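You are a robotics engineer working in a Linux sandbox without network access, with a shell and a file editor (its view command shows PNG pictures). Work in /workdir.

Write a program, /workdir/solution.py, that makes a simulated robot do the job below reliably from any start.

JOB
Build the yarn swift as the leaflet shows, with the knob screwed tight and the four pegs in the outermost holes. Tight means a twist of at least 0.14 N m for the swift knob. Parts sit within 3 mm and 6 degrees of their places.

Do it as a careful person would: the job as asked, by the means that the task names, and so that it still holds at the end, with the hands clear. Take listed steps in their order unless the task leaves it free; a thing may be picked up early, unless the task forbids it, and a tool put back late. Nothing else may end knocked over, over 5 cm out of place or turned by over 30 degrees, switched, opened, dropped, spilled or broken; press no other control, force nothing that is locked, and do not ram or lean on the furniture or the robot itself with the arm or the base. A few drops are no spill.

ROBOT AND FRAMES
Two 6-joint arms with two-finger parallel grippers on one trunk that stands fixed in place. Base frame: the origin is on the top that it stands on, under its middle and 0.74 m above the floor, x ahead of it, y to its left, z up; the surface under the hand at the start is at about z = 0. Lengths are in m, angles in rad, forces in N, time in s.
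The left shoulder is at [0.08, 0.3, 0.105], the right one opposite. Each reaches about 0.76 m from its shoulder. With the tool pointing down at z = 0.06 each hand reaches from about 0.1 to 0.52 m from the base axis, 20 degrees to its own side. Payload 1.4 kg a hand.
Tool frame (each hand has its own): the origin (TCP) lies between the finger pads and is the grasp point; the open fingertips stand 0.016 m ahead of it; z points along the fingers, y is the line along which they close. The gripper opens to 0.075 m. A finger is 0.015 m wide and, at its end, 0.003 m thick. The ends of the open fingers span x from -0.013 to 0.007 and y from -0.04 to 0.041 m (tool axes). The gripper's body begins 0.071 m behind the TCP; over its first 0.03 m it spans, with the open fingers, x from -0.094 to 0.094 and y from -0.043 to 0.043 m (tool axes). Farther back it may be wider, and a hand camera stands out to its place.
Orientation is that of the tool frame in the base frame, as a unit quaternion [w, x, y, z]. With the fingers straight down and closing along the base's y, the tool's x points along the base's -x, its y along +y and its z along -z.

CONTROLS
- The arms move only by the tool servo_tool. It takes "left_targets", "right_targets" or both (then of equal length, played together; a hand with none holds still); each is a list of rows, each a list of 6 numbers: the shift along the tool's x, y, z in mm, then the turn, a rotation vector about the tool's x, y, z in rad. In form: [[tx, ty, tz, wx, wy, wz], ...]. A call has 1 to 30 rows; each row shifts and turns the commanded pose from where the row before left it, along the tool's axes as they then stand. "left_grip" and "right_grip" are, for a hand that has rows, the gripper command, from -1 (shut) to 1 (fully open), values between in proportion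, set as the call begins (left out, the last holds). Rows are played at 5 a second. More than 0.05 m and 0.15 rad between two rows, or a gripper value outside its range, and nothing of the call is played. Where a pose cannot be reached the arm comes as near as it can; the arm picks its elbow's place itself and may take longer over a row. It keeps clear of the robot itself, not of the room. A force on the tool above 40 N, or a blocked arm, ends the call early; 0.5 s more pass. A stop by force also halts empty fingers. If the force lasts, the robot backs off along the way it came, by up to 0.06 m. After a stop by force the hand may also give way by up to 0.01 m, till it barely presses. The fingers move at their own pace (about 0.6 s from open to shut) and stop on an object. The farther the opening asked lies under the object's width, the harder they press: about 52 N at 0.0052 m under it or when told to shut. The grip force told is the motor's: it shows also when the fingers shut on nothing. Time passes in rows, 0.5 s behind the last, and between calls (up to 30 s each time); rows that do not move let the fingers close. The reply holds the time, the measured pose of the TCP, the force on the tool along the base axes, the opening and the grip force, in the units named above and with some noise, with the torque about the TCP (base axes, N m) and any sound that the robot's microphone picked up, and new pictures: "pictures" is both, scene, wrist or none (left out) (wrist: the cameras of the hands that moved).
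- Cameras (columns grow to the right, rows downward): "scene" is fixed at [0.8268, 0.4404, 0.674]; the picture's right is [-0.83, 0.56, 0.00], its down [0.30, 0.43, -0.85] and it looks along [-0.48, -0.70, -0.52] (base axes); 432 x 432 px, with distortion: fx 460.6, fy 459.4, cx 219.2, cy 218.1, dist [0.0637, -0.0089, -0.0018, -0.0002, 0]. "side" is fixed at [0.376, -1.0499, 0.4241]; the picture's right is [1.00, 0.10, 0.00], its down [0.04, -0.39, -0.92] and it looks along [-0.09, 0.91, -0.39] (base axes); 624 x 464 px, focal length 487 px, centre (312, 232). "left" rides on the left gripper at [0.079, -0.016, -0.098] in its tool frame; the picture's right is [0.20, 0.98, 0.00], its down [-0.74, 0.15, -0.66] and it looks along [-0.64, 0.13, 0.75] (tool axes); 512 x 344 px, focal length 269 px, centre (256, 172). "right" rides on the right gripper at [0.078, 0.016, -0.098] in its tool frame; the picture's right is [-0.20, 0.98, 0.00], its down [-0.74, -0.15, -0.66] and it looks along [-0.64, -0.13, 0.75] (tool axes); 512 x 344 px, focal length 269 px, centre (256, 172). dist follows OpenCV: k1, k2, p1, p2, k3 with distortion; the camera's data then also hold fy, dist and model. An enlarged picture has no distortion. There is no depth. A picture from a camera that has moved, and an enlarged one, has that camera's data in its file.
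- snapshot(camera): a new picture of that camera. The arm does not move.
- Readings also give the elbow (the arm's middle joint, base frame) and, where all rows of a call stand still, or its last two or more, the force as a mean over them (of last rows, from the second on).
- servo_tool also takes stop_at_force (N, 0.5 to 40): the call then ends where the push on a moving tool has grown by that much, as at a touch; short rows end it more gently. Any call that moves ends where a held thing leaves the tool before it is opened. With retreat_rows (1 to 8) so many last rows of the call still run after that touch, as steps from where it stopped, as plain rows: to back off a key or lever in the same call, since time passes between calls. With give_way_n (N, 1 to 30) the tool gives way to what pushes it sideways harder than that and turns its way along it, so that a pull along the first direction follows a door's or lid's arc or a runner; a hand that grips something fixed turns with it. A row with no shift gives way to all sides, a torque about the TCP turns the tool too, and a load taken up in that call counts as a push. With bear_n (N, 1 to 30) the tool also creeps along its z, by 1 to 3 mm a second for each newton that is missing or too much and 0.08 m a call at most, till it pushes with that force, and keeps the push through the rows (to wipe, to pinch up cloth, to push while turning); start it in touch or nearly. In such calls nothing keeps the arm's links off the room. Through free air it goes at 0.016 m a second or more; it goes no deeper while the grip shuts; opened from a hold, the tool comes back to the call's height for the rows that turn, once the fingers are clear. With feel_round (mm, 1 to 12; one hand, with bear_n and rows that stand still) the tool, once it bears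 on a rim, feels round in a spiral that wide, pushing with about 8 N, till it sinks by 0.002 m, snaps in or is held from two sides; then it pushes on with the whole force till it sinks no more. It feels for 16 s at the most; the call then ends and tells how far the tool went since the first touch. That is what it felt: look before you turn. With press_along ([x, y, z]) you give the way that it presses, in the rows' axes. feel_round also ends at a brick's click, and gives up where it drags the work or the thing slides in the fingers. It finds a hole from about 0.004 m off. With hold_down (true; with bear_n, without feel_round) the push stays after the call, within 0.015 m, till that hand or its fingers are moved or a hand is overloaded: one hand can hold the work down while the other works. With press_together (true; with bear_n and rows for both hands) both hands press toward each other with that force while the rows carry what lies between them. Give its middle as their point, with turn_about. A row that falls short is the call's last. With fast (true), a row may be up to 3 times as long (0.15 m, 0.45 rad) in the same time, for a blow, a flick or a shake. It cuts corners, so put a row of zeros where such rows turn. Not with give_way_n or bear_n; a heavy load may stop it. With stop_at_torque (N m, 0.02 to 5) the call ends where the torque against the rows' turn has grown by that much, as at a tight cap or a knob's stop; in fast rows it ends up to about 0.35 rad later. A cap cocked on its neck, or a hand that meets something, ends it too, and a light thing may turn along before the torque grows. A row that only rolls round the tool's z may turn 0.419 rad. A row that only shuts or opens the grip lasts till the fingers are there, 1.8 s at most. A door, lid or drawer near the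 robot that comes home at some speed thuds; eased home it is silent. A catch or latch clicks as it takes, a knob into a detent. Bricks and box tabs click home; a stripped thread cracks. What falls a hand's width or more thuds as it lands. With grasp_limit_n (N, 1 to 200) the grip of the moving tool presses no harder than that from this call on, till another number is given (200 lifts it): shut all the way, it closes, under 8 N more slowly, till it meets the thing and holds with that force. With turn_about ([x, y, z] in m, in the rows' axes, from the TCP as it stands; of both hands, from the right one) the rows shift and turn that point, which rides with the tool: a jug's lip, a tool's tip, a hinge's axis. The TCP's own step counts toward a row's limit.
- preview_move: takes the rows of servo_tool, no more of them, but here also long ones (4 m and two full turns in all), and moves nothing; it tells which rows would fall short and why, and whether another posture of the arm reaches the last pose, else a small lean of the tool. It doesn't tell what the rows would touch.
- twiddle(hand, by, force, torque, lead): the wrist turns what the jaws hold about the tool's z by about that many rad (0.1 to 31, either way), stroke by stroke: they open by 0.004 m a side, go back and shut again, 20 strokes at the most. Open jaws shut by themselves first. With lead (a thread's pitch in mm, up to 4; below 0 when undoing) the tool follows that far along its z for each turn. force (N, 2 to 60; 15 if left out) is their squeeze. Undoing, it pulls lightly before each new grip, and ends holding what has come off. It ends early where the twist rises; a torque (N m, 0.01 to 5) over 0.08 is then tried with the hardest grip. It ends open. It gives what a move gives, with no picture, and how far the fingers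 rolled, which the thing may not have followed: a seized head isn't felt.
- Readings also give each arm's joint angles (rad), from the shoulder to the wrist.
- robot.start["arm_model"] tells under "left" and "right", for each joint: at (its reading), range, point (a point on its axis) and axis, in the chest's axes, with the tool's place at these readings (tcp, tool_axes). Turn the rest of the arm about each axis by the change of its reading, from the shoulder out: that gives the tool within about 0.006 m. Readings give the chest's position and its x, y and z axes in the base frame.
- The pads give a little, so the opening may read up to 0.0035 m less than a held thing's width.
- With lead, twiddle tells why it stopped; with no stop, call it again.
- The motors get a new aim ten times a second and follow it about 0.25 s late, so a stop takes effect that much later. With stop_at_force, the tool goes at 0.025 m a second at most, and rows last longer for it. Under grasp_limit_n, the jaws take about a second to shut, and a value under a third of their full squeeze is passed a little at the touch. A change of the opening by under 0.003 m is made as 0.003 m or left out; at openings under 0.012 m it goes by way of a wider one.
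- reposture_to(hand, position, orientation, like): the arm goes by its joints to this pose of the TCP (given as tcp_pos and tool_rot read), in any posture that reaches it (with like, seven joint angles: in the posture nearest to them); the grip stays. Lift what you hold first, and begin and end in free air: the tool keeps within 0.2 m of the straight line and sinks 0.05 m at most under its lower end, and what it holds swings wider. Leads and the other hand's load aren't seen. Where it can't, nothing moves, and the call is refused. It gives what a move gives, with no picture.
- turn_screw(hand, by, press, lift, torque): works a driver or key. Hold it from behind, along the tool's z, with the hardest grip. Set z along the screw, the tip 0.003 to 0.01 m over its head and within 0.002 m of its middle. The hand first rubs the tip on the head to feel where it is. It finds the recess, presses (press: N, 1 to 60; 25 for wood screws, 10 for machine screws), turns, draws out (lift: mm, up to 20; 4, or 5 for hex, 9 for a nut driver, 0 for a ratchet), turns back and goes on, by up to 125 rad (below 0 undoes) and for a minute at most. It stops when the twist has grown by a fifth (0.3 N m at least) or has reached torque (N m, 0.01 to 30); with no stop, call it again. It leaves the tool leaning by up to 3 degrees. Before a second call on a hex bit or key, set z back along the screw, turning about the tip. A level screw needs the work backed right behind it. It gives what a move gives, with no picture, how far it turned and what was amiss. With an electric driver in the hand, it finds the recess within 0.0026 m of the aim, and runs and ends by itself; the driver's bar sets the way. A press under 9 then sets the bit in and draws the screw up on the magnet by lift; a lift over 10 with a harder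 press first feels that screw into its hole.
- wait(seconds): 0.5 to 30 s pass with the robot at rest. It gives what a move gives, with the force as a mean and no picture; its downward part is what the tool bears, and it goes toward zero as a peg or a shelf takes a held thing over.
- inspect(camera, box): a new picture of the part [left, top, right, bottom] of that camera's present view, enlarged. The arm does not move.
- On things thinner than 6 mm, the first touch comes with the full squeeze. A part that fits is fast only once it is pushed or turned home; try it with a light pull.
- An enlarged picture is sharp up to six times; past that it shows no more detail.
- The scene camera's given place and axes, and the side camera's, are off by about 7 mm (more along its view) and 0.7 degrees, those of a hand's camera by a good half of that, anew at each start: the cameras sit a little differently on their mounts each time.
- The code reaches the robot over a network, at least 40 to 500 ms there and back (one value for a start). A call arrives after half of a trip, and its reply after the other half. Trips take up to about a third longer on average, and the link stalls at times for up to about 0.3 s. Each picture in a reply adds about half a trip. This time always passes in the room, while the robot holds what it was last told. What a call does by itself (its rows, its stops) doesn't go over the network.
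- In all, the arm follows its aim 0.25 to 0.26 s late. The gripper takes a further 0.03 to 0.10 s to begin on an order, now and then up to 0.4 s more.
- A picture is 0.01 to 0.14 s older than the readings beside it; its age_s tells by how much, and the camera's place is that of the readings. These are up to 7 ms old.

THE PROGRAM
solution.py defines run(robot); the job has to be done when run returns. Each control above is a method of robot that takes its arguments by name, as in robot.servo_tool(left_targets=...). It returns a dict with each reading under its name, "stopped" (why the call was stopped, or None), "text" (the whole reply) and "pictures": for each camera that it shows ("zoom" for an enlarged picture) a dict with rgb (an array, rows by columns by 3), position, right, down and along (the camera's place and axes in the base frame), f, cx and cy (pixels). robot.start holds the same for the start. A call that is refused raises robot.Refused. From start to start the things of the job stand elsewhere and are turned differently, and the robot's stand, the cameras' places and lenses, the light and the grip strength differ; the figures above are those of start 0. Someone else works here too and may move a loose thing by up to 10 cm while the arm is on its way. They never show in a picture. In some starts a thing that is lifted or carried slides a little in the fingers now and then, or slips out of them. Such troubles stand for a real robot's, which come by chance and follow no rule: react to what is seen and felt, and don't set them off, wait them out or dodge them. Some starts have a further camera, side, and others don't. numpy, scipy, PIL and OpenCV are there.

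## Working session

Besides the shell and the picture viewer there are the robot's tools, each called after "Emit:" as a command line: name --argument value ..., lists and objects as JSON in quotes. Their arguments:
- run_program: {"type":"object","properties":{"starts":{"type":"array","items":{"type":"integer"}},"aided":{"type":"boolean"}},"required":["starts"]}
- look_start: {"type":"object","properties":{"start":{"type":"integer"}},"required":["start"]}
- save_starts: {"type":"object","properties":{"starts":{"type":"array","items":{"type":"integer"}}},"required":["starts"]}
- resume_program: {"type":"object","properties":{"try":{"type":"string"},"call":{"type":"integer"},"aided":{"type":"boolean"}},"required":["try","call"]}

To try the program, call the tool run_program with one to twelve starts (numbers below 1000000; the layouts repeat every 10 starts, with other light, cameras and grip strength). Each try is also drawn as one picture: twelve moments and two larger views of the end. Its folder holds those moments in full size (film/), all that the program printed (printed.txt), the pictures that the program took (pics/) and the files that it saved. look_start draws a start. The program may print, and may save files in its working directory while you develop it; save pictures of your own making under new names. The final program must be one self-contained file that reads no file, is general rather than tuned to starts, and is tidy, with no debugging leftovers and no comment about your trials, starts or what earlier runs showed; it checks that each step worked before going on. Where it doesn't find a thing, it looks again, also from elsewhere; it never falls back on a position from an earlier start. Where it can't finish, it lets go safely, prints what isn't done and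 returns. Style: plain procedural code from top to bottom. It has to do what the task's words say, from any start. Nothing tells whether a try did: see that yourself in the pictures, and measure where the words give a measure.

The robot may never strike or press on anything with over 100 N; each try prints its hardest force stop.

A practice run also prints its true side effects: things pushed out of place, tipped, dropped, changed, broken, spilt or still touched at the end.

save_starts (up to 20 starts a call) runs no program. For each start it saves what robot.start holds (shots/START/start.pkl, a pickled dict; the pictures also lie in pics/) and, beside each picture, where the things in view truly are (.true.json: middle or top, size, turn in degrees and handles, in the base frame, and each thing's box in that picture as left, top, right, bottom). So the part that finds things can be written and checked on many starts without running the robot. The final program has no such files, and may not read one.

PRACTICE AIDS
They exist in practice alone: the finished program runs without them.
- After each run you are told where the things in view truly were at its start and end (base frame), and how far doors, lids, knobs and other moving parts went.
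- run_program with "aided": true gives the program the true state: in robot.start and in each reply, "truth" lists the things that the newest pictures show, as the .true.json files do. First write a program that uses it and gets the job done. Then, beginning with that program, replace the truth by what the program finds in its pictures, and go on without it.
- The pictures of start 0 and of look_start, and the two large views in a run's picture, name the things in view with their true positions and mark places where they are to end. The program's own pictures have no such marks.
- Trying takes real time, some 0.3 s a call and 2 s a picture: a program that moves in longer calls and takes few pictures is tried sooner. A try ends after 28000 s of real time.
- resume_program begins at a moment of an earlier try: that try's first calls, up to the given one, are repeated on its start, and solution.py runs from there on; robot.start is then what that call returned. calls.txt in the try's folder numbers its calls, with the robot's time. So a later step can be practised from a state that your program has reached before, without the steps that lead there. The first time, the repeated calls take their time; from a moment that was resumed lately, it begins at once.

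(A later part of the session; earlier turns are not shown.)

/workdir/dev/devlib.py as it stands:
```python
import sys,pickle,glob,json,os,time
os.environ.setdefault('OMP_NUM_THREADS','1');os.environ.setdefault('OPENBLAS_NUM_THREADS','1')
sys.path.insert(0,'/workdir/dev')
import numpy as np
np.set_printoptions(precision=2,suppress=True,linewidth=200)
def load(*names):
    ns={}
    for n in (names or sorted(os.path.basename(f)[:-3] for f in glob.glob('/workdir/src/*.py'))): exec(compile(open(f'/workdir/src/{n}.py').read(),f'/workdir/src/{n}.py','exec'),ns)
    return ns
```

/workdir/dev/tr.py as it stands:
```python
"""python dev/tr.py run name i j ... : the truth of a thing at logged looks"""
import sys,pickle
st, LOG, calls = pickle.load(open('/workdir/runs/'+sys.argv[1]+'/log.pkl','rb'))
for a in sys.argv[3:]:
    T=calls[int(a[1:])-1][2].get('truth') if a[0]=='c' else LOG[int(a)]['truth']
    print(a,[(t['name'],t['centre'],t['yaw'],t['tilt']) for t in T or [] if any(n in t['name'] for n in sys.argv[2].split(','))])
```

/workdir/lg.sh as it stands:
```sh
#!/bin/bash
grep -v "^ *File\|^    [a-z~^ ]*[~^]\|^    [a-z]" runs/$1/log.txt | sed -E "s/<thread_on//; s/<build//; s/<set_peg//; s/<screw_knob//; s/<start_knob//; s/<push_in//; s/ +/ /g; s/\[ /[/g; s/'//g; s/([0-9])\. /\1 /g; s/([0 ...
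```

Emit:
run_program --starts '[17,18,19,20,21,22,23,24,25,26,27,28]' --aided true

```text
start 17: the program ran to its end; ended at 1010 s after 500 calls; force stops 0; side effects: none; picture: runs/034_start17/film.png
truly, at the start (base frame, m): swift foot middle [0.233, -0.3, 0.038], turned 90.0 degrees; cross foot middle [0.258, -0.54, 0.018], turned 180.0 degrees; nylon spacer middle [0.178, -0.465, 0.014], turned -90.0 degrees; swift arm middle [0.363, -0.285, 0.017], turned 90.0 degrees; swift arm middle [0.426, -0.285, 0.017], turned 90.0 degrees; yarn peg middle [0.388, -0.025, 0.056], turned -90.0 degrees; yarn peg middle [0.333, -0.025, 0.056], turned -90.0 degrees; yarn peg middle [0.278, -0.025, 0.056], turned -90.0 degrees; yarn peg middle [0.223, -0.025, 0.056], turned -90.0 degrees; swift knob middle [0.208, -0.125, 0.02], turned -90.0 degrees; swift parts board middle [0.288, -0.3, 0.013], turned 90.0 degrees
truly, at the end (base frame, m): swift foot middle [0.232, -0.302, 0.038], turned 133.0 degrees; cross foot middle [0.232, -0.302, 0.018], turned -136.0 degrees; nylon spacer middle [0.232, -0.303, 0.034], turned -47.0 degrees; swift arm middle [0.232, -0.303, 0.049], turned 134.0 degrees; swift arm middle [0.232, -0.302, 0.049], turned 44.0 degrees; yarn peg middle [0.361, -0.178, 0.088], turned -106.0 degrees; yarn peg middle [0.108, -0.173, 0.088], turned -61.0 degrees; yarn peg middle [0.356, -0.433, 0.088], turned 177.0 degrees; yarn peg middle [0.102, -0.427, 0.088], turned 179.0 degrees; swift knob middle [0.232, -0.302, 0.071], turned -152.0 degrees; swift parts board middle [0.288, -0.3, 0.013], turned 90.0 degrees; yarn swift leaflet middle [-0.137, -0.278, 0.133], turned 82.0 degrees; red napkin middle [0.155, -0.724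, 0.022], its own corners [[0.244, -0.809, 0.019], [0.245, -0.644, 0.004], [0.076, -0.643, 0.031], [0.08, -0.809, 0.039]], 42% lying open; napkin tray middle [0.073, -0.725, 0.02], turned 90.0 degrees; blue napkin middle [-0.01, -0.727, 0.021], its own corners [[0.064, -0.809, 0.004], [0.067, -0.645, 0.042], [-0.095, -0.641, 0.029], [-0.075, -0.809, 0.004]], 40% lying open
the swift is built

start 18: the program ran to its end; ended at 1147 s after 525 calls; force stops 0; side effects: none; picture: runs/034_start18/film.png
truly, at the start (base frame, m): swift foot middle [0.233, -0.3, 0.038], turned 90.0 degrees; cross foot middle [0.258, -0.54, 0.018], turned -180.0 degrees; nylon spacer middle [0.178, -0.465, 0.014], turned -90.0 degrees; swift arm middle [0.363, -0.285, 0.017], turned 90.0 degrees; swift arm middle [0.426, -0.285, 0.017], turned 90.0 degrees; yarn peg middle [0.388, -0.025, 0.056], turned -90.0 degrees; yarn peg middle [0.333, -0.025, 0.056], turned -90.0 degrees; yarn peg middle [0.278, -0.025, 0.056], turned -90.0 degrees; yarn peg middle [0.223, -0.025, 0.056], turned -90.0 degrees; swift knob middle [0.208, -0.125, 0.02], turned -90.0 degrees; swift parts board middle [0.288, -0.3, 0.013], turned 90.0 degrees
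truly, at the end (base frame, m): swift foot middle [0.23, -0.307, 0.038], turned 131.0 degrees; cross foot middle [0.23, -0.307, 0.018], turned -138.0 degrees; nylon spacer middle [0.23, -0.308, 0.034], turned -34.0 degrees; swift arm middle [0.231, -0.308, 0.049], turned 133.0 degrees; swift arm middle [0.231, -0.308, 0.049], turned 43.0 degrees; yarn peg middle [0.363, -0.186, 0.088], turned -107.0 degrees; yarn peg middle [0.108, -0.177, 0.088], turned -47.0 degrees; yarn peg middle [0.353, -0.439, 0.088], turned -167.0 degrees; yarn peg middle [0.099, -0.43, 0.088], turned 118.0 degrees; swift knob middle [0.23, -0.307, 0.071], turned -109.0 degrees; swift parts board middle [0.288, -0.3, 0.013], turned 90.0 degrees; yarn swift leaflet middle [-0.14, -0.32, 0.133], turned 96.0 degrees; red napkin middle [0.155, -0.724, 0.022], its own corners [[0.244, -0.809, 0.019], [0.245, -0.644, 0.004], [0.076, -0.643, 0.031], [0.08, -0.809, 0.039]], 42% lying open; napkin tray middle [0.073, -0.725, 0.02], turned 90.0 degrees; blue napkin middle [-0.01, -0.727, 0.021], its own corners [[0.064, -0.809, 0.004], [0.067, -0.645, 0.042], [-0.095, -0.641, 0.029], [-0.075, -0.809, 0.004]], 40% lying open
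the swift is built

start 19: the program ran to its end; ended at 941 s after 495 calls; force stops 0; side effects: none; picture: runs/034_start19/film.png
truly, at the start (base frame, m): swift foot middle [0.233, -0.35, 0.038], turned 90.0 degrees; cross foot middle [0.258, -0.59, 0.018], turned -180.0 degrees; nylon spacer middle [0.178, -0.515, 0.014], turned -90.0 degrees; swift arm middle [0.363, -0.335, 0.017], turned 90.0 degrees; swift arm middle [0.426, -0.335, 0.017], turned 90.0 degrees; yarn peg middle [0.388, -0.075, 0.056], turned -90.0 degrees; yarn peg middle [0.333, -0.075, 0.056], turned -90.0 degrees; yarn peg middle [0.278, -0.075, 0.056], turned -90.0 degrees; yarn peg middle [0.223, -0.075, 0.056], turned -90.0 degrees; swift knob middle [0.208, -0.175, 0.02], turned -90.0 degrees; swift parts board middle [0.288, -0.35, 0.013], turned 90.0 degrees
truly, at the end (base frame, m): swift foot middle [0.234, -0.326, 0.038], turned 127.0 degrees; cross foot middle [0.234, -0.326, 0.018], turned -141.0 degrees; nylon spacer middle [0.234, -0.327, 0.034], turned -36.0 degrees; swift arm middle [0.233, -0.327, 0.049], turned 128.0 degrees; swift arm middle [0.233, -0.327, 0.049], turned 38.0 degrees; yarn peg middle [0.375, -0.216, 0.088], turned -112.0 degrees; yarn peg middle [0.122, -0.185, 0.088], turned -66.0 degrees; yarn peg middle [0.345, -0.468, 0.088], turned -165.0 degrees; yarn peg middle [0.092, -0.437, 0.088], turned 155.0 degrees; swift knob middle [0.234, -0.326, 0.071], turned -37.0 degrees; swift parts board middle [0.288, -0.35, 0.013], turned 90.0 degrees; yarn swift leaflet middle [-0.139, -0.279, 0.133], turned 88.0 degrees; red napkin middle [0.155, -0.774, 0.022], its own corners [[0.244, -0.859, 0.019], [0.245, -0.694,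 0.004], [0.076, -0.693, 0.031], [0.08, -0.859, 0.039]], 42% lying open; napkin tray middle [0.073, -0.775, 0.02], turned 90.0 degrees; blue napkin middle [-0.01, -0.777, 0.021], its own corners [[0.064, -0.859, 0.004], [0.067, -0.695, 0.042], [-0.095, -0.691, 0.029], [-0.075, -0.859, 0.004]], 40% lying open
the swift is built

start 20: the program ran to its end; ended at 440 s after 164 calls; force stops 0; side effects: none; picture: runs/034_start20/film.png
truly, at the start (base frame, m): swift foot middle [0.233, -0.35, 0.038], turned 90.0 degrees; cross foot middle [0.258, -0.59, 0.018], turned -180.0 degrees; nylon spacer middle [0.178, -0.515, 0.014], turned -90.0 degrees; swift arm middle [0.363, -0.335, 0.017], turned 90.0 degrees; swift arm middle [0.426, -0.335, 0.017], turned 90.0 degrees; yarn peg middle [0.388, -0.075, 0.056], turned -90.0 degrees; yarn peg middle [0.333, -0.075, 0.056], turned -90.0 degrees; yarn peg middle [0.278, -0.075, 0.056], turned -90.0 degrees; yarn peg middle [0.223, -0.075, 0.056], turned -90.0 degrees; swift knob middle [0.208, -0.175, 0.02], turned -90.0 degrees; swift parts board middle [0.288, -0.35, 0.013], turned 90.0 degrees
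truly, at the end (base frame, m): swift foot middle [0.15, -0.321, 0.038], turned 86.0 degrees; cross foot middle [0.258, -0.59, 0.018], turned 180.0 degrees; nylon spacer middle [0.178, -0.515, 0.014], turned -90.0 degrees; swift arm middle [0.363, -0.335, 0.017], turned 90.0 degrees; swift arm middle [0.426, -0.335, 0.017], turned 90.0 degrees; yarn peg middle [0.388, -0.075, 0.056], turned -90.0 degrees; yarn peg middle [0.333, -0.075, 0.056], turned -90.0 degrees; yarn peg middle [0.278, -0.075, 0.056], turned -90.0 degrees; yarn peg middle [0.223, -0.075, 0.056], turned -90.0 degrees; swift knob middle [0.208, -0.175, 0.02], turned -90.0 degrees; swift parts board middle [0.288, -0.35, 0.013], turned 90.0 degrees; yarn swift leaflet middle [-0.141, -0.308, 0.133], turned 95.0 degrees; red napkin middle [0.155, -0.774, 0.022], its own corners [[0.244, -0.859, 0.019], [0.245, -0.694, 0.004], [0.076, -0.693, 0.031], [0.08, -0.859, 0.039]], 42% lying open; napkin tray middle [0.073, -0.775, 0.02], turned 90.0 degrees; blue napkin middle [-0.01, -0.777, 0.021], its own corners [[0.064, -0.859, 0.004], [0.067, -0.695, 0.042], [-0.095, -0.691, 0.029], [-0.075, -0.859, 0.004]], 40% lying open
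the foot is not where it was
the foot cannot be reached
the foot cannot be reached
the foot is not to be seen
the foot cannot be reached
the foot cannot be reached
the foot cannot be reached
the foot cannot be reached
not done: the cross foot is not on the swift; the spacer is not on the swift; the lower arm is not on the swift; the upper arm is not on the swift; the knob is not on the swift; the peg 1 is not on the swift; the peg 2 is not on the swift; the peg 3 is not on the swift; the peg 4 is not on the swift; the knob is not tight

start 21: the program ran to its end; ended at 984 s after 482 calls; force stops 0; side effects: none; picture: runs/034_start21/film.png
truly, at the start (base frame, m): swift foot middle [0.233, -0.35, 0.038], turned 90.0 degrees; cross foot middle [0.258, -0.59, 0.018], turned -180.0 degrees; nylon spacer middle [0.178, -0.515, 0.014], turned -90.0 degrees; swift arm middle [0.363, -0.335, 0.017], turned 90.0 degrees; swift arm middle [0.426, -0.335, 0.017], turned 90.0 degrees; yarn peg middle [0.388, -0.075, 0.056], turned -90.0 degrees; yarn peg middle [0.333, -0.075, 0.056], turned -90.0 degrees; yarn peg middle [0.278, -0.075, 0.056], turned -90.0 degrees; yarn peg middle [0.223, -0.075, 0.056], turned -90.0 degrees; swift knob middle [0.208, -0.175, 0.02], turned -90.0 degrees; swift parts board middle [0.288, -0.35, 0.013], turned 90.0 degrees
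truly, at the end (base frame, m): swift foot middle [0.244, -0.307, 0.038], turned -143.0 degrees; cross foot middle [0.244, -0.307, 0.018], turned 129.0 degrees; nylon spacer middle [0.244, -0.307, 0.034], turned -36.0 degrees; swift arm middle [0.244, -0.307, 0.049], turned 39.0 degrees; swift arm middle [0.244, -0.307, 0.049], turned 130.0 degrees; yarn peg middle [0.382, -0.193, 0.088], turned -111.0 degrees; yarn peg middle [0.129, -0.168, 0.088], turned -48.0 degrees; yarn peg middle [0.358, -0.445, 0.088], turned -171.0 degrees; yarn peg middle [0.105, -0.422, 0.088], turned 130.0 degrees; swift knob middle [0.244, -0.307, 0.071], turned -37.0 degrees; swift parts board middle [0.288, -0.35, 0.013], turned 90.0 degrees; yarn swift leaflet middle [-0.14, -0.317, 0.133], turned 96.0 degrees; red napkin middle [0.155, -0.774, 0.022], its own corners [[0.244, -0.859, 0.019], [0.245, -0.694, 0.004], [0.076, -0.693, 0.031], [0.08, -0.859, 0.039]], 42% lying open; napkin tray middle [0.073, -0.775, 0.02], turned 90.0 degrees; blue napkin middle [-0.01, -0.777, 0.021], its own corners [[0.064, -0.859, 0.004], [0.067, -0.695, 0.042], [-0.095, -0.691, 0.029], [-0.075, -0.859, 0.004]], 40% lying open
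the swift is built

start 22: the program ran to its end; ended at 1064 s after 475 calls; force stops 0; side effects: none; picture: runs/034_start22/film.png
truly, at the start (base frame, m): swift foot middle [0.233, -0.3, 0.038], turned 90.0 degrees; cross foot middle [0.258, -0.54, 0.018], turned -180.0 degrees; nylon spacer middle [0.178, -0.465, 0.014], turned -90.0 degrees; swift arm middle [0.363, -0.285, 0.017], turned 90.0 degrees; swift arm middle [0.426, -0.285, 0.017], turned 90.0 degrees; yarn peg middle [0.388, -0.025, 0.056], turned -90.0 degrees; yarn peg middle [0.333, -0.025, 0.056], turned -90.0 degrees; yarn peg middle [0.278, -0.025, 0.056], turned -90.0 degrees; yarn peg middle [0.223, -0.025, 0.056], turned -90.0 degrees; swift knob middle [0.208, -0.125, 0.02], turned -90.0 degrees; swift parts board middle [0.288, -0.3, 0.013], turned 90.0 degrees
truly, at the end (base frame, m): swift foot middle [0.229, -0.303, 0.038], turned 37.0 degrees; cross foot middle [0.229, -0.303, 0.018], turned 129.0 degrees; nylon spacer middle [0.228, -0.303, 0.034], turned -36.0 degrees; swift arm middle [0.229, -0.304, 0.049], turned 40.0 degrees; swift arm middle [0.228, -0.304, 0.049], turned 130.0 degrees; yarn peg middle [0.367, -0.189, 0.088], turned -111.0 degrees; yarn peg middle [0.113, -0.165, 0.088], turned -51.0 degrees; yarn peg middle [0.343, -0.442, 0.088], turned -172.0 degrees; yarn peg middle [0.09, -0.418, 0.088], turned 160.0 degrees; swift knob middle [0.229, -0.303, 0.071], turned -38.0 degrees; swift parts board middle [0.288, -0.3, 0.013], turned 90.0 degrees; yarn swift leaflet middle [-0.143, -0.288, 0.133], turned 98.0 degrees; red napkin middle [0.155, -0.724, 0.022], its own corners [[0.244, -0.809, 0.019], [0.245, -0.644, 0.004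], [0.076, -0.643, 0.031], [0.08, -0.809, 0.039]], 42% lying open; napkin tray middle [0.073, -0.725, 0.02], turned 90.0 degrees; blue napkin middle [-0.01, -0.727, 0.021], its own corners [[0.064, -0.809, 0.004], [0.067, -0.645, 0.042], [-0.095, -0.641, 0.029], [-0.075, -0.809, 0.004]], 40% lying open
the swift is built

start 23: the program ran to its end; ended at 1169 s after 493 calls; force stops 0; side effects: none; picture: runs/034_start23/film.png
truly, at the start (base frame, m): swift foot middle [0.233, -0.35, 0.038], turned 90.0 degrees; cross foot middle [0.258, -0.59, 0.018], turned 180.0 degrees; nylon spacer middle [0.178, -0.515, 0.014], turned -90.0 degrees; swift arm middle [0.363, -0.335, 0.017], turned 90.0 degrees; swift arm middle [0.426, -0.335, 0.017], turned 90.0 degrees; yarn peg middle [0.388, -0.075, 0.056], turned -90.0 degrees; yarn peg middle [0.333, -0.075, 0.056], turned -90.0 degrees; yarn peg middle [0.278, -0.075, 0.056], turned -90.0 degrees; yarn peg middle [0.223, -0.075, 0.056], turned -90.0 degrees; swift knob middle [0.208, -0.175, 0.02], turned -90.0 degrees; swift parts board middle [0.288, -0.35, 0.013], turned 90.0 degrees
truly, at the end (base frame, m): swift foot middle [0.23, -0.326, 0.038], turned 126.0 degrees; cross foot middle [0.23, -0.325, 0.018], turned -143.0 degrees; nylon spacer middle [0.23, -0.326, 0.034], turned -38.0 degrees; swift arm middle [0.23, -0.326, 0.049], turned 127.0 degrees; swift arm middle [0.229, -0.326, 0.049], turned 37.0 degrees; yarn peg middle [0.372, -0.217, 0.088], turned -112.0 degrees; yarn peg middle [0.122, -0.181, 0.088], turned -68.0 degrees; yarn peg middle [0.338, -0.47, 0.088], turned -174.0 degrees; yarn peg middle [0.087, -0.435, 0.088], turned 157.0 degrees; swift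 knob middle [0.23, -0.326, 0.071], turned -54.0 degrees; swift parts board middle [0.288, -0.35, 0.013], turned 90.0 degrees; yarn swift leaflet middle [-0.143, -0.297, 0.133], turned 96.0 degrees; red napkin middle [0.155, -0.774, 0.022], its own corners [[0.244, -0.859, 0.019], [0.245, -0.694, 0.004], [0.076, -0.693, 0.031], [0.08, -0.859, 0.039]], 42% lying open; napkin tray middle [0.073, -0.775, 0.02], turned 90.0 degrees; blue napkin middle [-0.01, -0.777, 0.021], its own corners [[0.064, -0.859, 0.004], [0.067, -0.695, 0.042], [-0.095, -0.691, 0.029], [-0.075, -0.859, 0.004]], 40% lying open
the swift is built

start 24: the program ran to its end; ended at 1085 s after 519 calls; force stops 0; side effects: none; picture: runs/034_start24/film.png
truly, at the start (base frame, m): swift foot middle [0.233, -0.3, 0.038], turned 90.0 degrees; cross foot middle [0.258, -0.54, 0.018], turned -180.0 degrees; nylon spacer middle [0.178, -0.465, 0.014], turned -90.0 degrees; swift arm middle [0.363, -0.285, 0.017], turned 90.0 degrees; swift arm middle [0.426, -0.285, 0.017], turned 90.0 degrees; yarn peg middle [0.388, -0.025, 0.056], turned -90.0 degrees; yarn peg middle [0.333, -0.025, 0.056], turned -90.0 degrees; yarn peg middle [0.278, -0.025, 0.056], turned -90.0 degrees; yarn peg middle [0.223, -0.025, 0.056], turned -90.0 degrees; swift knob middle [0.208, -0.125, 0.02], turned -90.0 degrees; swift parts board middle [0.288, -0.3, 0.013], turned 90.0 degrees
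truly, at the end (base frame, m): swift foot middle [0.227, -0.301, 0.038], turned 42.0 degrees; cross foot middle [0.228, -0.301, 0.018], turned 132.0 degrees; nylon spacer middle [0.228, -0.302, 0.034], turned -31.0 degrees; swift arm middle [0.227, -0.301, 0.049], turned 42.0 degrees; swift arm middle [0.227, -0.301, 0.049], turned 132.0 degrees; yarn peg middle [0.36, -0.181, 0.088], turned -108.0 degrees; yarn peg middle [0.107, -0.167, 0.088], turned -63.0 degrees; yarn peg middle [0.346, -0.435, 0.088], turned -168.0 degrees; yarn peg middle [0.093, -0.421, 0.088], turned 147.0 degrees; swift knob middle [0.227, -0.301, 0.071], turned -32.0 degrees; swift parts board middle [0.288, -0.3, 0.013], turned 90.0 degrees; yarn swift leaflet middle [-0.139, -0.277, 0.133], turned 91.0 degrees; red napkin middle [0.155, -0.724, 0.022], its own corners [[0.244, -0.809, 0.019], [0.245, -0.644, 0.004], [0.076, -0.643, 0.031], [0.08, -0.809, 0.039]], 42% lying open; napkin tray middle [0.073, -0.725, 0.02], turned 90.0 degrees; blue napkin middle [-0.01, -0.727, 0.021], its own corners [[0.064, -0.809, 0.004], [0.067, -0.645, 0.042], [-0.095, -0.641, 0.029], [-0.075, -0.809, 0.004]], 40% lying open
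the swift is built

start 25: the program ran to its end; ended at 1463 s after 646 calls; force stops 0; side effects: none; picture: runs/034_start25/film.png
truly, at the start (base frame, m): swift foot middle [0.233, -0.3, 0.038], turned 90.0 degrees; cross foot middle [0.258, -0.54, 0.018], turned 180.0 degrees; nylon spacer middle [0.178, -0.465, 0.014], turned -90.0 degrees; swift arm middle [0.363, -0.285, 0.017], turned 90.0 degrees; swift arm middle [0.426, -0.285, 0.017], turned 90.0 degrees; yarn peg middle [0.388, -0.025, 0.056], turned -90.0 degrees; yarn peg middle [0.333, -0.025, 0.056], turned -90.0 degrees; yarn peg middle [0.278, -0.025, 0.056], turned -90.0 degrees; yarn peg middle [0.223, -0.025, 0.056], turned -90.0 degrees; swift knob middle [0.208, -0.125, 0.02], turned -90.0 degrees; swift parts board middle [0.288, -0.3, 0.013], turned 90.0 degrees
truly, at the end (base frame, m): swift foot middle [0.23, -0.308, 0.038], turned 133.0 degrees; cross foot middle [0.23, -0.308, 0.018], turned -137.0 degrees; nylon spacer middle [0.23, -0.308, 0.034], turned -46.0 degrees; swift arm middle [0.23, -0.308, 0.049], turned 132.0 degrees; swift arm middle [0.23, -0.308, 0.049], turned 42.0 degrees; yarn peg middle [0.364, -0.187, 0.088], turned -107.0 degrees; yarn peg middle [0.109, -0.174, 0.088], turned -60.0 degrees; yarn peg middle [0.351, -0.441, 0.088], turned -153.0 degrees; yarn peg middle [0.097, -0.429, 0.088], turned 147.0 degrees; swift knob middle [0.23, -0.308, 0.071], turned -107.0 degrees; swift parts board middle [0.288, -0.3, 0.013], turned 90.0 degrees; yarn swift leaflet middle [-0.142, -0.312, 0.133], turned 91.0 degrees; red napkin middle [0.155, -0.724, 0.022], its own corners [[0.244, -0.809, 0.019], [0.245, -0.644, 0.004],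 [0.076, -0.643, 0.031], [0.08, -0.809, 0.039]], 42% lying open; napkin tray middle [0.073, -0.725, 0.02], turned 90.0 degrees; blue napkin middle [-0.01, -0.727, 0.021], its own corners [[0.064, -0.809, 0.004], [0.067, -0.645, 0.042], [-0.095, -0.641, 0.029], [-0.075, -0.809, 0.004]], 40% lying open
the lower arm is not where it was
the swift is built

start 26: the program ran to its end; ended at 1069 s after 550 calls; force stops 0; side effects: none; picture: runs/034_start26/film.png
truly, at the start (base frame, m): swift foot middle [0.233, -0.35, 0.038], turned 90.0 degrees; cross foot middle [0.258, -0.59, 0.018], turned -180.0 degrees; nylon spacer middle [0.178, -0.515, 0.014], turned -90.0 degrees; swift arm middle [0.363, -0.335, 0.017], turned 90.0 degrees; swift arm middle [0.426, -0.335, 0.017], turned 90.0 degrees; yarn peg middle [0.388, -0.075, 0.056], turned -90.0 degrees; yarn peg middle [0.333, -0.075, 0.056], turned -90.0 degrees; yarn peg middle [0.278, -0.075, 0.056], turned -90.0 degrees; yarn peg middle [0.223, -0.075, 0.056], turned -90.0 degrees; swift knob middle [0.208, -0.175, 0.02], turned -90.0 degrees; swift parts board middle [0.288, -0.35, 0.013], turned 90.0 degrees
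truly, at the end (base frame, m): swift foot middle [0.225, -0.344, 0.038], turned 123.0 degrees; cross foot middle [0.225, -0.344, 0.018], turned -146.0 degrees; nylon spacer middle [0.224, -0.344, 0.034], turned -42.0 degrees; swift arm middle [0.225, -0.344, 0.049], turned 123.0 degrees; swift arm middle [0.225, -0.344, 0.049], turned 33.0 degrees; yarn peg middle [0.376, -0.246, 0.088], turned -118.0 degrees; yarn peg middle [0.126, -0.193, 0.088], turned -72.0 degrees; yarn peg middle [0.323, -0.495, 0.088], turned -179.0 degrees; yarn peg middle [0.075, -0.443, 0.088], turned 167.0 degrees; swift knob middle [0.225, -0.344, 0.071], turned -57.0 degrees; swift parts board middle [0.288, -0.35, 0.013], turned 90.0 degrees; yarn swift leaflet middle [-0.141, -0.301, 0.133], turned 92.0 degrees; red napkin middle [0.155, -0.774, 0.022], its own corners [[0.244, -0.859, 0.019], [0.245, -0.694, 0.004], [0.076, -0.693, 0.031], [0.08, -0.859, 0.039]], 42% lying open; napkin tray middle [0.073, -0.775, 0.02], turned 90.0 degrees; blue napkin middle [-0.01, -0.777, 0.021], its own corners [[0.064, -0.859, 0.004], [0.067, -0.695, 0.042], [-0.095, -0.691, 0.029], [-0.075, -0.859, 0.004]], 40% lying open
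the foot is not where it was
the swift is built

start 27: the program ran to its end; ended at 1039 s after 527 calls; force stops 0; side effects: none; picture: runs/034_start27/film.png
truly, at the start (base frame, m): swift foot middle [0.233, -0.3, 0.038], turned 90.0 degrees; cross foot middle [0.258, -0.54, 0.018], turned 180.0 degrees; nylon spacer middle [0.178, -0.465, 0.014], turned -90.0 degrees; swift arm middle [0.363, -0.285, 0.017], turned 90.0 degrees; swift arm middle [0.426, -0.285, 0.017], turned 90.0 degrees; yarn peg middle [0.388, -0.025, 0.056], turned -90.0 degrees; yarn peg middle [0.333, -0.025, 0.056], turned -90.0 degrees; yarn peg middle [0.278, -0.025, 0.056], turned -90.0 degrees; yarn peg middle [0.223, -0.025, 0.056], turned -90.0 degrees; swift knob middle [0.208, -0.125, 0.02], turned -90.0 degrees; swift parts board middle [0.288, -0.3, 0.013], turned 90.0 degrees
truly, at the end (base frame, m): swift foot middle [0.227, -0.302, 0.038], turned 42.0 degrees; cross foot middle [0.227, -0.302, 0.018], turned 132.0 degrees; nylon spacer middle [0.227, -0.302, 0.034], turned -48.0 degrees; swift arm middle [0.227, -0.302, 0.049], turned 43.0 degrees; swift arm middle [0.227, -0.303, 0.049], turned 133.0 degrees; yarn peg middle [0.359, -0.18, 0.088], turned -108.0 degrees; yarn peg middle [0.35, -0.434, 0.088], turned 178.0 degrees; yarn peg middle [0.094, -0.424, 0.088], turned 148.0 degrees; swift knob middle [0.227, -0.302, 0.071], turned -108.0 degrees; swift parts board middle [0.288, -0.3, 0.013], turned 90.0 degrees; yarn swift leaflet middle [-0.137, -0.278, 0.133], turned 82.0 degrees; red napkin middle [0.155, -0.724, 0.022], its own corners [[0.244, -0.809, 0.019], [0.245, -0.644, 0.004], [0.076, -0.643, 0.031], [0.08, -0.809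, 0.039]], 42% lying open; napkin tray middle [0.073, -0.725, 0.02], turned 90.0 degrees; blue napkin middle [-0.01, -0.727, 0.021], its own corners [[0.064, -0.809, 0.004], [0.067, -0.645, 0.042], [-0.095, -0.641, 0.029], [-0.075, -0.809, 0.004]], 40% lying open
the swift is built

start 28: the program ran to its end; ended at 1143 s after 488 calls; force stops 0; side effects: none; picture: runs/034_start28/film.png
truly, at the start (base frame, m): swift foot middle [0.233, -0.3, 0.038], turned 90.0 degrees; cross foot middle [0.258, -0.54, 0.018], turned -180.0 degrees; nylon spacer middle [0.178, -0.465, 0.014], turned -90.0 degrees; swift arm middle [0.363, -0.285, 0.017], turned 90.0 degrees; swift arm middle [0.426, -0.285, 0.017], turned 90.0 degrees; yarn peg middle [0.388, -0.025, 0.056], turned -90.0 degrees; yarn peg middle [0.333, -0.025, 0.056], turned -90.0 degrees; yarn peg middle [0.278, -0.025, 0.056], turned -90.0 degrees; yarn peg middle [0.223, -0.025, 0.056], turned -90.0 degrees; swift knob middle [0.208, -0.125, 0.02], turned -90.0 degrees; swift parts board middle [0.288, -0.3, 0.013], turned 90.0 degrees
truly, at the end (base frame, m): swift foot middle [0.23, -0.306, 0.038], turned 41.0 degrees; cross foot middle [0.23, -0.305, 0.018], turned 131.0 degrees; nylon spacer middle [0.23, -0.305, 0.034], turned -34.0 degrees; swift arm middle [0.23, -0.305, 0.049], turned 41.0 degrees; swift arm middle [0.23, -0.305, 0.049], turned 130.0 degrees; yarn peg middle [0.366, -0.188, 0.088], turned -109.0 degrees; yarn peg middle [0.114, -0.167, 0.088], turned -49.0 degrees; yarn peg middle [0.347, -0.442, 0.088], turned -170.0 degrees; yarn peg middle [0.094, -0.423, 0.088], turned 161.0 degrees; swift knob middle [0.23, -0.306, 0.071], turned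 -20.0 degrees; swift parts board middle [0.288, -0.3, 0.013], turned 90.0 degrees; yarn swift leaflet middle [-0.14, -0.32, 0.133], turned 96.0 degrees; red napkin middle [0.155, -0.724, 0.022], its own corners [[0.244, -0.809, 0.019], [0.245, -0.644, 0.004], [0.076, -0.643, 0.031], [0.08, -0.809, 0.039]], 42% lying open; napkin tray middle [0.073, -0.725, 0.02], turned 90.0 degrees; blue napkin middle [-0.01, -0.727, 0.021], its own corners [[0.064, -0.809, 0.004], [0.067, -0.645, 0.042], [-0.095, -0.641, 0.029], [-0.075, -0.809, 0.004]], 40% lying open
the swift is built
```

```bash
cd /workdir; python dev/sm.py 034 | cut -c1-420; python dev/tr.py 034_start26 "swift foot" 0 1; python dev/tr.py 034_start25 "swift arm" 33 40 41 42 43 44 45 | cut -c1-200;  grep -h "yarn peg" runs/034_start27/*.txt | head -3 | cut -c1-300
```

```text
034_start17 S12s; foot#4; crossf#11 a2 d1 l7; spacer#28 d1 l7; lowera#43 a1 d1 l4; uppera#56 d1 l3; knob#67 a5 d1 r23; peg4#106 a3 d1 l3; peg3#120 d1 l2; peg2#130 a5 d1 l3; peg1#146 a1 d1 l2; S12s(0.1); <<PRINT the swift is built>>; Fmax 6.0 T [0.31, 0.28, 0.28, 0.44]
034_start18 S12s; foot#4; crossf#11 a4 d1 l9; spacer#32 d1 l5; lowera#45 a5 d1 l4; uppera#62 a5 d1 l4; knob#79 a1 d1 r23; peg4#114 a7 d1 l3; peg3#132 d1 l2; peg2#142 a6 d1 l3; peg1#159 a2 d2 l3; S11s(1.6); <<PRINT the swift is built>>; Fmax 9.0 T [0.33, 0.32, 0.3, 0.45]
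034_start19 S12s; foot#4; crossf#11 a5 d1 l7; spacer#31 a2 d1 l6; lowera#47 a4 d2 l5; uppera#65 d1 l3; knob#76 a1 d1 r22; peg4#110 a2 d1 l3; peg3#123 a2 d2 l2; peg2#136 a7 d1 l3; peg1#154 a1 d1 l2; S12s(-0.1); <<PRINT the swift is built>>; Fmax 7.0 T [0.33, 0.3, 0.34, 0.62]
034_start20 S12s; <<PRINT the foot is not where it was>>; S11s; <<PRINT the foot cannot be reached>>; S12s; <<PRINT the foot cannot be reached>>; S13s; <<PRINT the foot is not to be seen>>; S13s; <<PRINT the foot cannot be reached>>; S13s; <<PRINT the foot cannot be reached>>; S13s; <<PRINT the foot cannot be reached>>; S12s; <<PRINT the foot cannot be reached>>; <<PRINT not done: the cross foot is not on the swift; 
034_start21 S12s; foot#4; crossf#11 a5 d1 l9; spacer#33 a3 d1 l6; lowera#50 a1 d1 l6; uppera#65 a2 d1 l6; knob#81 a1 d1 r15; peg4#108 a1 d1 l2; peg3#119 d1 l2; peg2#129 d1 l3; peg1#140 a4 d2 l3; S12s(1.7); <<PRINT the swift is built>>; Fmax 10.0 T [0.32, 0.27, 0.28, 0.43]
034_start22 S12s; foot#4; crossf#11 d1 l8; spacer#27 a2 d1 l5; lowera#42 d1 l5; uppera#55 a1 d1 l4; knob#68 d2 r20; peg4#100 a1 d1 l3; peg3#112 d1 l2; peg2#122 a2 d1 l3; peg1#135 a1 d1 l2; S10s(1.5); <<PRINT the swift is built>>; Fmax 9.0 T [0.3, 0.29, 0.29, 0.43]
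034_start23 S12s; foot#4; crossf#11 a1 d1 l10; spacer#30 d1 l6; lowera#44 a2 d1 l4; uppera#58 a4 d1 l2; knob#72 a2 d1 r20; peg4#105 a3 d2 l2; peg3#119 a1 d1 l1; peg2#129 a1 d1 l2; peg1#140 a3 d2 l3; S11s(0.3); <<PRINT the swift is built>>; Fmax 9.0 T [0.25, 0.26, 0.33, 0.47]
034_start24 S12s; foot#4; crossf#11 a3 d1 l10; spacer#32 a3 d1 l6; lowera#49 a1 d1 l4; uppera#62 a4 d1 l4; knob#78 a3 d1 r24; peg4#116 a2 d1 l3; peg3#129 a8 d2 l3; peg2#149 a2 d1 l3; peg1#162 a1 d1 l2; S11s(-0.5); <<PRINT the swift is built>>; Fmax 11.0 T [0.3, 0.34, 0.3, 0.42]
034_start25 S12s; foot#4; crossf#11 a2 d1 l7; spacer#28 d1 l6; lowera#42 a5 d1 l4; uppera#59 a1 d1 l6; knob#74 d1 r19; peg4#104 a3 d1 l3; peg3#118 a5 d1 l2; peg2#133 a4 d2; <<PRINT the lower arm is not where it was>>; peg2#141 a23 d24 l3; S11s(-0.7); peg4#198 a2 d1 l3; peg3#211 d1 l2; S10s(-0.6); <<PRINT the swift is built>>; Fmax 10.0 T [0.33, 0.32, 0.3, 0.47]
034_start26 S12s; <<PRINT the foot is not where it was>>; S12s; foot#5; crossf#12 a3 d1 l7; spacer#30 a4 d1 l7; lowera#49 a3 d1 l10; uppera#70 d1 l5; knob#83 a2 d1 r29; peg4#125 a2 d1 l3; peg3#138 a2 d2 l2; peg2#151 a2 d1 l3; peg1#164 a2 d1 l3; S11s(-0.0); <<PRINT the swift is built>>; Fmax 11.0 T [0.32, 0.3, 0.29, 0.41]
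034_start27 S12s; foot#4; crossf#11 a2 d1 l7; spacer#28 a1 d1 l6; lowera#43 a7 d1 l4; uppera#62 a2 d1 l3; knob#75 a1 d1 r24; peg4#111 d1 l3; peg3#122 d10 a7 l2; peg2#148 d1 l3; peg1#159 a5 d2 l3; S11s(0.5); <<PRINT the swift is built>>; Fmax 5.0 T [0.33, 0.3, 0.31, 0.41]
034_start28 S12s; foot#4; crossf#11 a1 d1 l10; spacer#30 a3 d1 l5; lowera#46 a2 d1 l4; uppera#60 a8 d1 l3; knob#79 a4 d2 r18; peg4#113 a1 d1 l3; peg3#125 d1 l2; peg2#135 a2 d1 l3; peg1#148 d1 l2; S11s(-0.3); <<PRINT the swift is built>>; Fmax 6.0 T [0.32, 0.33, 0.32, 0.38]
0 [('swift foot', [0.276, -0.414, 0.038], 90.0, 0)]
1 [('swift foot', [0.276, -0.414, 0.038], 90.0, 0)]
33 [('swift arm', [0.363, -0.285, 0.017], 90.0, 0), ('swift arm', [0.426, -0.285, 0.017], 90.0, 180)]
40 [('swift arm', [0.362, -0.285, 0.017], 90.0, 0), ('swift arm', [0.426, -0.285, 0.017], 90.0, 180)]
41 [('swift arm', [0.361, -0.285, 0.035], 90.0, 1), ('swift arm', [0.426, -0.285, 0.017], 90.0, 180)]
42 [('swift arm', [0.238, -0.307, 0.09], 135.0, 1), ('swift arm', [0.426, -0.285, 0.017], 90.0, 180)]
43 [('swift arm', [0.236, -0.303, 0.078], 135.0, 0), ('swift arm', [0.426, -0.285, 0.017], 90.0, 180)]
44 [('swift arm', [0.236, -0.303, 0.079], 135.0, 0), ('swift arm', [0.426, -0.285, 0.017], 90.0, 180)]
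45 [('swift arm', [0.236, -0.302, 0.079], 135.0, 0), ('swift arm', [0.426, -0.285, 0.017], 90.0, 180)]
```

View /workdir/runs/034_start27/film.png

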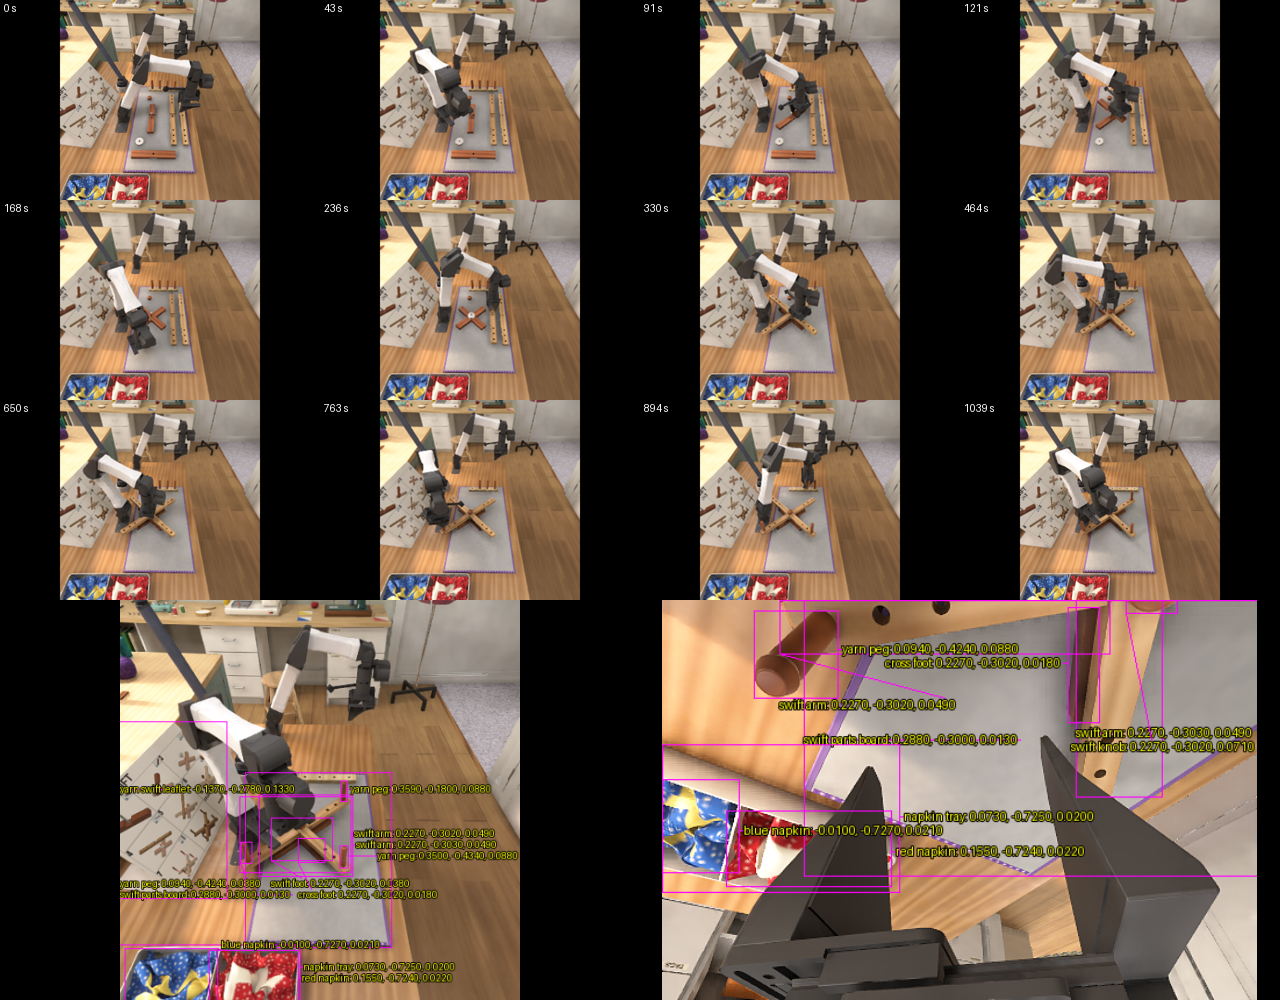

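```bash
cd /workdir && python dev/tr.py 034_start27 "yarn peg" c519 c521 c523 | cut -c1-250; ./lg.sh 034_start25 150 | grep -v weigh | sed -n '/^#133/,/^#150/p'; python dev/tr.py 034_start25 "swift arm,swift foot,yarn peg" 137 138 139 140 | sed -E "s/\('yarn peg', \[0\.[0-9]+, -0\.0[0-9]+, 0\.056\], [^)]*\),? ?//g"; ./lg.sh 034_start27 150 | grep -v weigh | sed -n '/^#122/,/^#143/p'; python dev/ov.py runs/034_start25 /tmp/o.png 1.5 137 138 139 140
```

```text
c519 [('yarn peg', [0.359, -0.18, 0.088], -108.0, 0), ('yarn peg', [0.104, -0.171, 0.088], -66.0, 0), ('yarn peg', [0.35, -0.434, 0.088], 178.0, 0), ('yarn peg', [0.094, -0.424, 0.088], 148.0, 0)]
c521 [('yarn peg', [0.359, -0.18, 0.088], -108.0, 0), ('yarn peg', [0.104, -0.171, 0.088], -66.0, 0), ('yarn peg', [0.35, -0.434, 0.088], 178.0, 0), ('yarn peg', [0.094, -0.424, 0.088], 148.0, 0)]
c523 [('yarn peg', [0.359, -0.18, 0.088], -108.0, 0), ('yarn peg', [0.104, -0.171, 0.088], -66.0, 0), ('yarn peg', [0.35, -0.434, 0.088], 178.0, 0), ('yarn peg', [0.094, -0.424, 0.088], 148.0, 0)]
#133 c423 carry_to [peg 2] w14.7 F[2 1 2] [-4.3 5.5 32.6 0.0 0.1 0.7] 
#134 c425 push_in [peg 2] w14.7 F[-1 2 2] [1.3 1.9 21.6 0.9 -0.5 -0.3] {peg 2: (33, 0.5)}
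#135 c427 aim_at<dip_into [peg 2] w14.7 F[-1 0 2] [1.6 -0.4 15.7 -1.0 1 -0.3] 
#136 c429 aim_at<dip_into [peg 2] w14.7 F[2 0 2] [-1.4 1.6 18.8 0.9 -0.3 1.2] 
#137 c431 aim_at<dip_into [peg 2] w14.7 F[-1 2 2] [0.2 0 17.3 0.4 -0.0 -0.2] 
#138 c433 dip_into [peg 2] w14.7 F[-1 0 2] [1.8 -0.8 14.4 -0.7 2.0 -1.6] {upper arm: (16, 0.3)}
#139 c435 dip_into [peg 2] w14.7 F[-1 1 1] [4.6 -0.3 8.2 -2.6 3.4 -3.5] {upper arm: (11, 0.4)}
#140 c437 aim_at<dip_into [peg 2] w14.7 F[2 2 1] [0.6 2.7 17.8 0.3 0.6 -1.3] {lower arm: (338, 0.2), upper arm: (16, 0.5), foot: (526, 0.4), cross foo
PRINT the lower arm is not where it was
#141 c440 carry_to<put_back [peg 2] w14.7 F[-3 -3 0] [0.5 -5.7 26.7 -0.8 0.2 -0.6] 
#142 c442 push_in<put_back [peg 2] w14.7 F[-1 -2 0] [1.0 -2.0 19.2 -0.3 0.1 -0.0] 
#143 c444 aim_at<dip_into [peg 2] w14.7 F[-2 -1 1] [0.3 0.2 18.8 0.0 0.3 0.1] 
#144 c446 dip_into [peg 2] w14.7 F[-1 -3 2] [-0.2 1.2 14.4 0.0 0.6 0.3] 
#145 c448 dip_into [peg 2] w14.7 F[-2 -2 2] [-0.3 1.0 14.2 -0.0 0.7 0.3] 
#146 c450 aim_at<dip_into [peg 2] w14.7 F[3 4 0] [-0.8 -0.5 14.1 -0.5 0.8 1.9 ] 
#147 c452 aim_at<dip_into [peg 2] w14.7 F[2 1 -1] [-0.4 0.5 14.2 -0.1 0.4 0.9] 
#148 c454 aim_at<dip_into [peg 2] w14.7 F[1 2 -1] [0.9 0.0 16.8 -0.1 0.0 1.2] 
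#149 c456 dip_into [peg 2] w14.7 F[0 -0 1] [1.0 -0.6 16.7 -0.3 0.0 1.7] 
#150 c458 dip_into [peg 2] w14.7 F[-1 -1 2] [0.8 -0.7 16.4 -0.4 0.0 1.7] 
137 [('swift foot', [0.23, -0.308, 0.038], 133.0, 0), ('swift arm', [0.23, -0.308, 0.049], 133.0, 0), ('swift arm', [0.23, -0.308, 0.049], 43.0, 180), ('yarn peg', [0.109, -0.176, 0.105], -62.0, 1), ('yarn peg', [0.352, -0.441, 0.088], -167.0, 0), ('yarn peg', [0.099, -0.431, 0.088], 163.0, 0)]
138 [('swift foot', [0.23, -0.308, 0.038], 133.0, 0), ('swift arm', [0.23, -0.308, 0.049], 133.0, 1), ('swift arm', [0.23, -0.308, 0.049], 43.0, 179), ('yarn peg', [0.11, -0.176, 0.099], -63.0, 2), ('yarn peg', [0.352, -0.439, 0.093], -167.0, 1), ('yarn peg', [0.099, -0.43, 0.088], 163.0, 1)]
139 [('swift foot', [0.23, -0.308, 0.038], 133.0, 0), ('swift arm', [0.23, -0.308, 0.05], 134.0, 3), ('swift arm', [0.23, -0.308, 0.05], 44.0, 177), ('yarn peg', [0.109, -0.176, 0.094], -63.0, 4), ('yarn peg', [0.352, -0.437, 0.099], -166.0, 3), ('yarn peg', [0.099, -0.431, 0.086], 164.0, 3)]
140 [('swift foot', [0.23, -0.308, 0.038], 133.0, 0), ('swift arm', [0.23, -0.308, 0.049], 132.0, 0), ('swift arm', [0.23, -0.308, 0.049], 42.0, 180), ('yarn peg', [0.102, -0.18, 0.106], -60.0, 1), ('yarn peg', [0.351, -0.441, 0.088], -153.0, 0), ('yarn peg', [0.097, -0.429, 0.088], 147.0, 0)]
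#122 c394 carry_to [peg 3] w15.0 F[5 -1 1] [0.3 -5.8 26.7 -0.6 0.3 0.1] 
#123 c396 push_in [peg 3] w15.0 F[3 -3 2] [0.2 1.0 18.2 0.0 -0.0 -0.1 ] 
#124 c398 dip_into [peg 3] w15.0 F[-1 0 2] [-0.6 0.8 15.0 -0.0 0.6 -0.2] 
#125 c400 dip_into [peg 3] w15.0 F[0 -2 2] [-0.7 0.6 14.8 -0.1 0.7 -0.4] 
#126 c402 aim_at<dip_into [peg 3] w15.0 F[2 -2 1] [-1.0 0.1 15.1 -0.1 0.2 -0.5 ] 
#127 c404 aim_at<dip_into [peg 3] w15.0 F[1 -1 -2] [0.8 -0.4 17.4 -0.1 -0.1 -0.5] 
#128 c406 dip_into [peg 3] w15.0 F[-3 1 -0] [1.3 -0.4 16.5 -0.2 -0.0 -0.5] 
#129 c408 dip_into [peg 3] w15.0 F[-2 1 -1] [1.6 -0.2 16.7 -0.2 -0.1 -0.4] 
#130 c410 aim_at<dip_into [peg 3] w15.0 F[-0 -0 -2] [1.4 0.1 18.6 -0.1 -0.4 -0.3] 
#131 c412 aim_at<dip_into [peg 3] w15.0 F[1 -1 -2] [0.6 1.1 18.6 0.2 -0.1 -0.5] 
#132 c414 aim_at<dip_into [peg 3] w15.0 F[3 -1 -1] [0.7 0.6 18.9 0.0 -0.2 0.1] 
#133 c416 dip_into [peg 3] w15.0 F[-4 1 -2] [-0.7 0.7 15.2 -0.2 0.5 0.4] 
#134 c418 dip_into [peg 3] w15.0 F[-4 2 -2] [-0.5 0.3 14.4 -0.3 0.8 0.3] 
#135 c420 aim_at<dip_into [peg 3] w15.0 F[1 -2 -1] [0.3 0.8 18.4 -0.0 -0.0 0.3] 
#136 c422 dip_into [peg 3] w15.0 F[-4 0 -2] [-0.7 -0.4 15.3 -0.6 0.3 0.2] {peg 3: (34, 0.5)}
#137 c424 dip_into [peg 3] w15.0 F[-4 1 -2] [-0.5 -0.5 14.8 -0.6 0.4 0.2] 
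#138 c426 aim_at<dip_into [peg 3] w15.0 F[-0 -1 -3] [0.6 -0.3 18.5 -0.1 -0.1 -0.5] 
#139 c428 dip_into [peg 3] w15.0 F[-4 2 -2] [-0.8 -0.3 14.4 -0.4 0.4 -0.6] 
#140 c430 dip_into [peg 3] w15.0 F[-4 2 -2] [-0.6 -0.3 14.1 -0.4 0.5 -0.6] 
#141 c432 lower [peg 3] w15.0 F[5 -1 2] [-0.5 0.1 4.3 0.0 -0.1 -0.0] try0 
#142 c434 lower [peg 3] w15.0 F[1 1 2] [0.2 0.0 0.3 0.3 0.0 -0.0] try0 
#143 c437 let_go [None] w29.1 F[1 -0 -3] 
```

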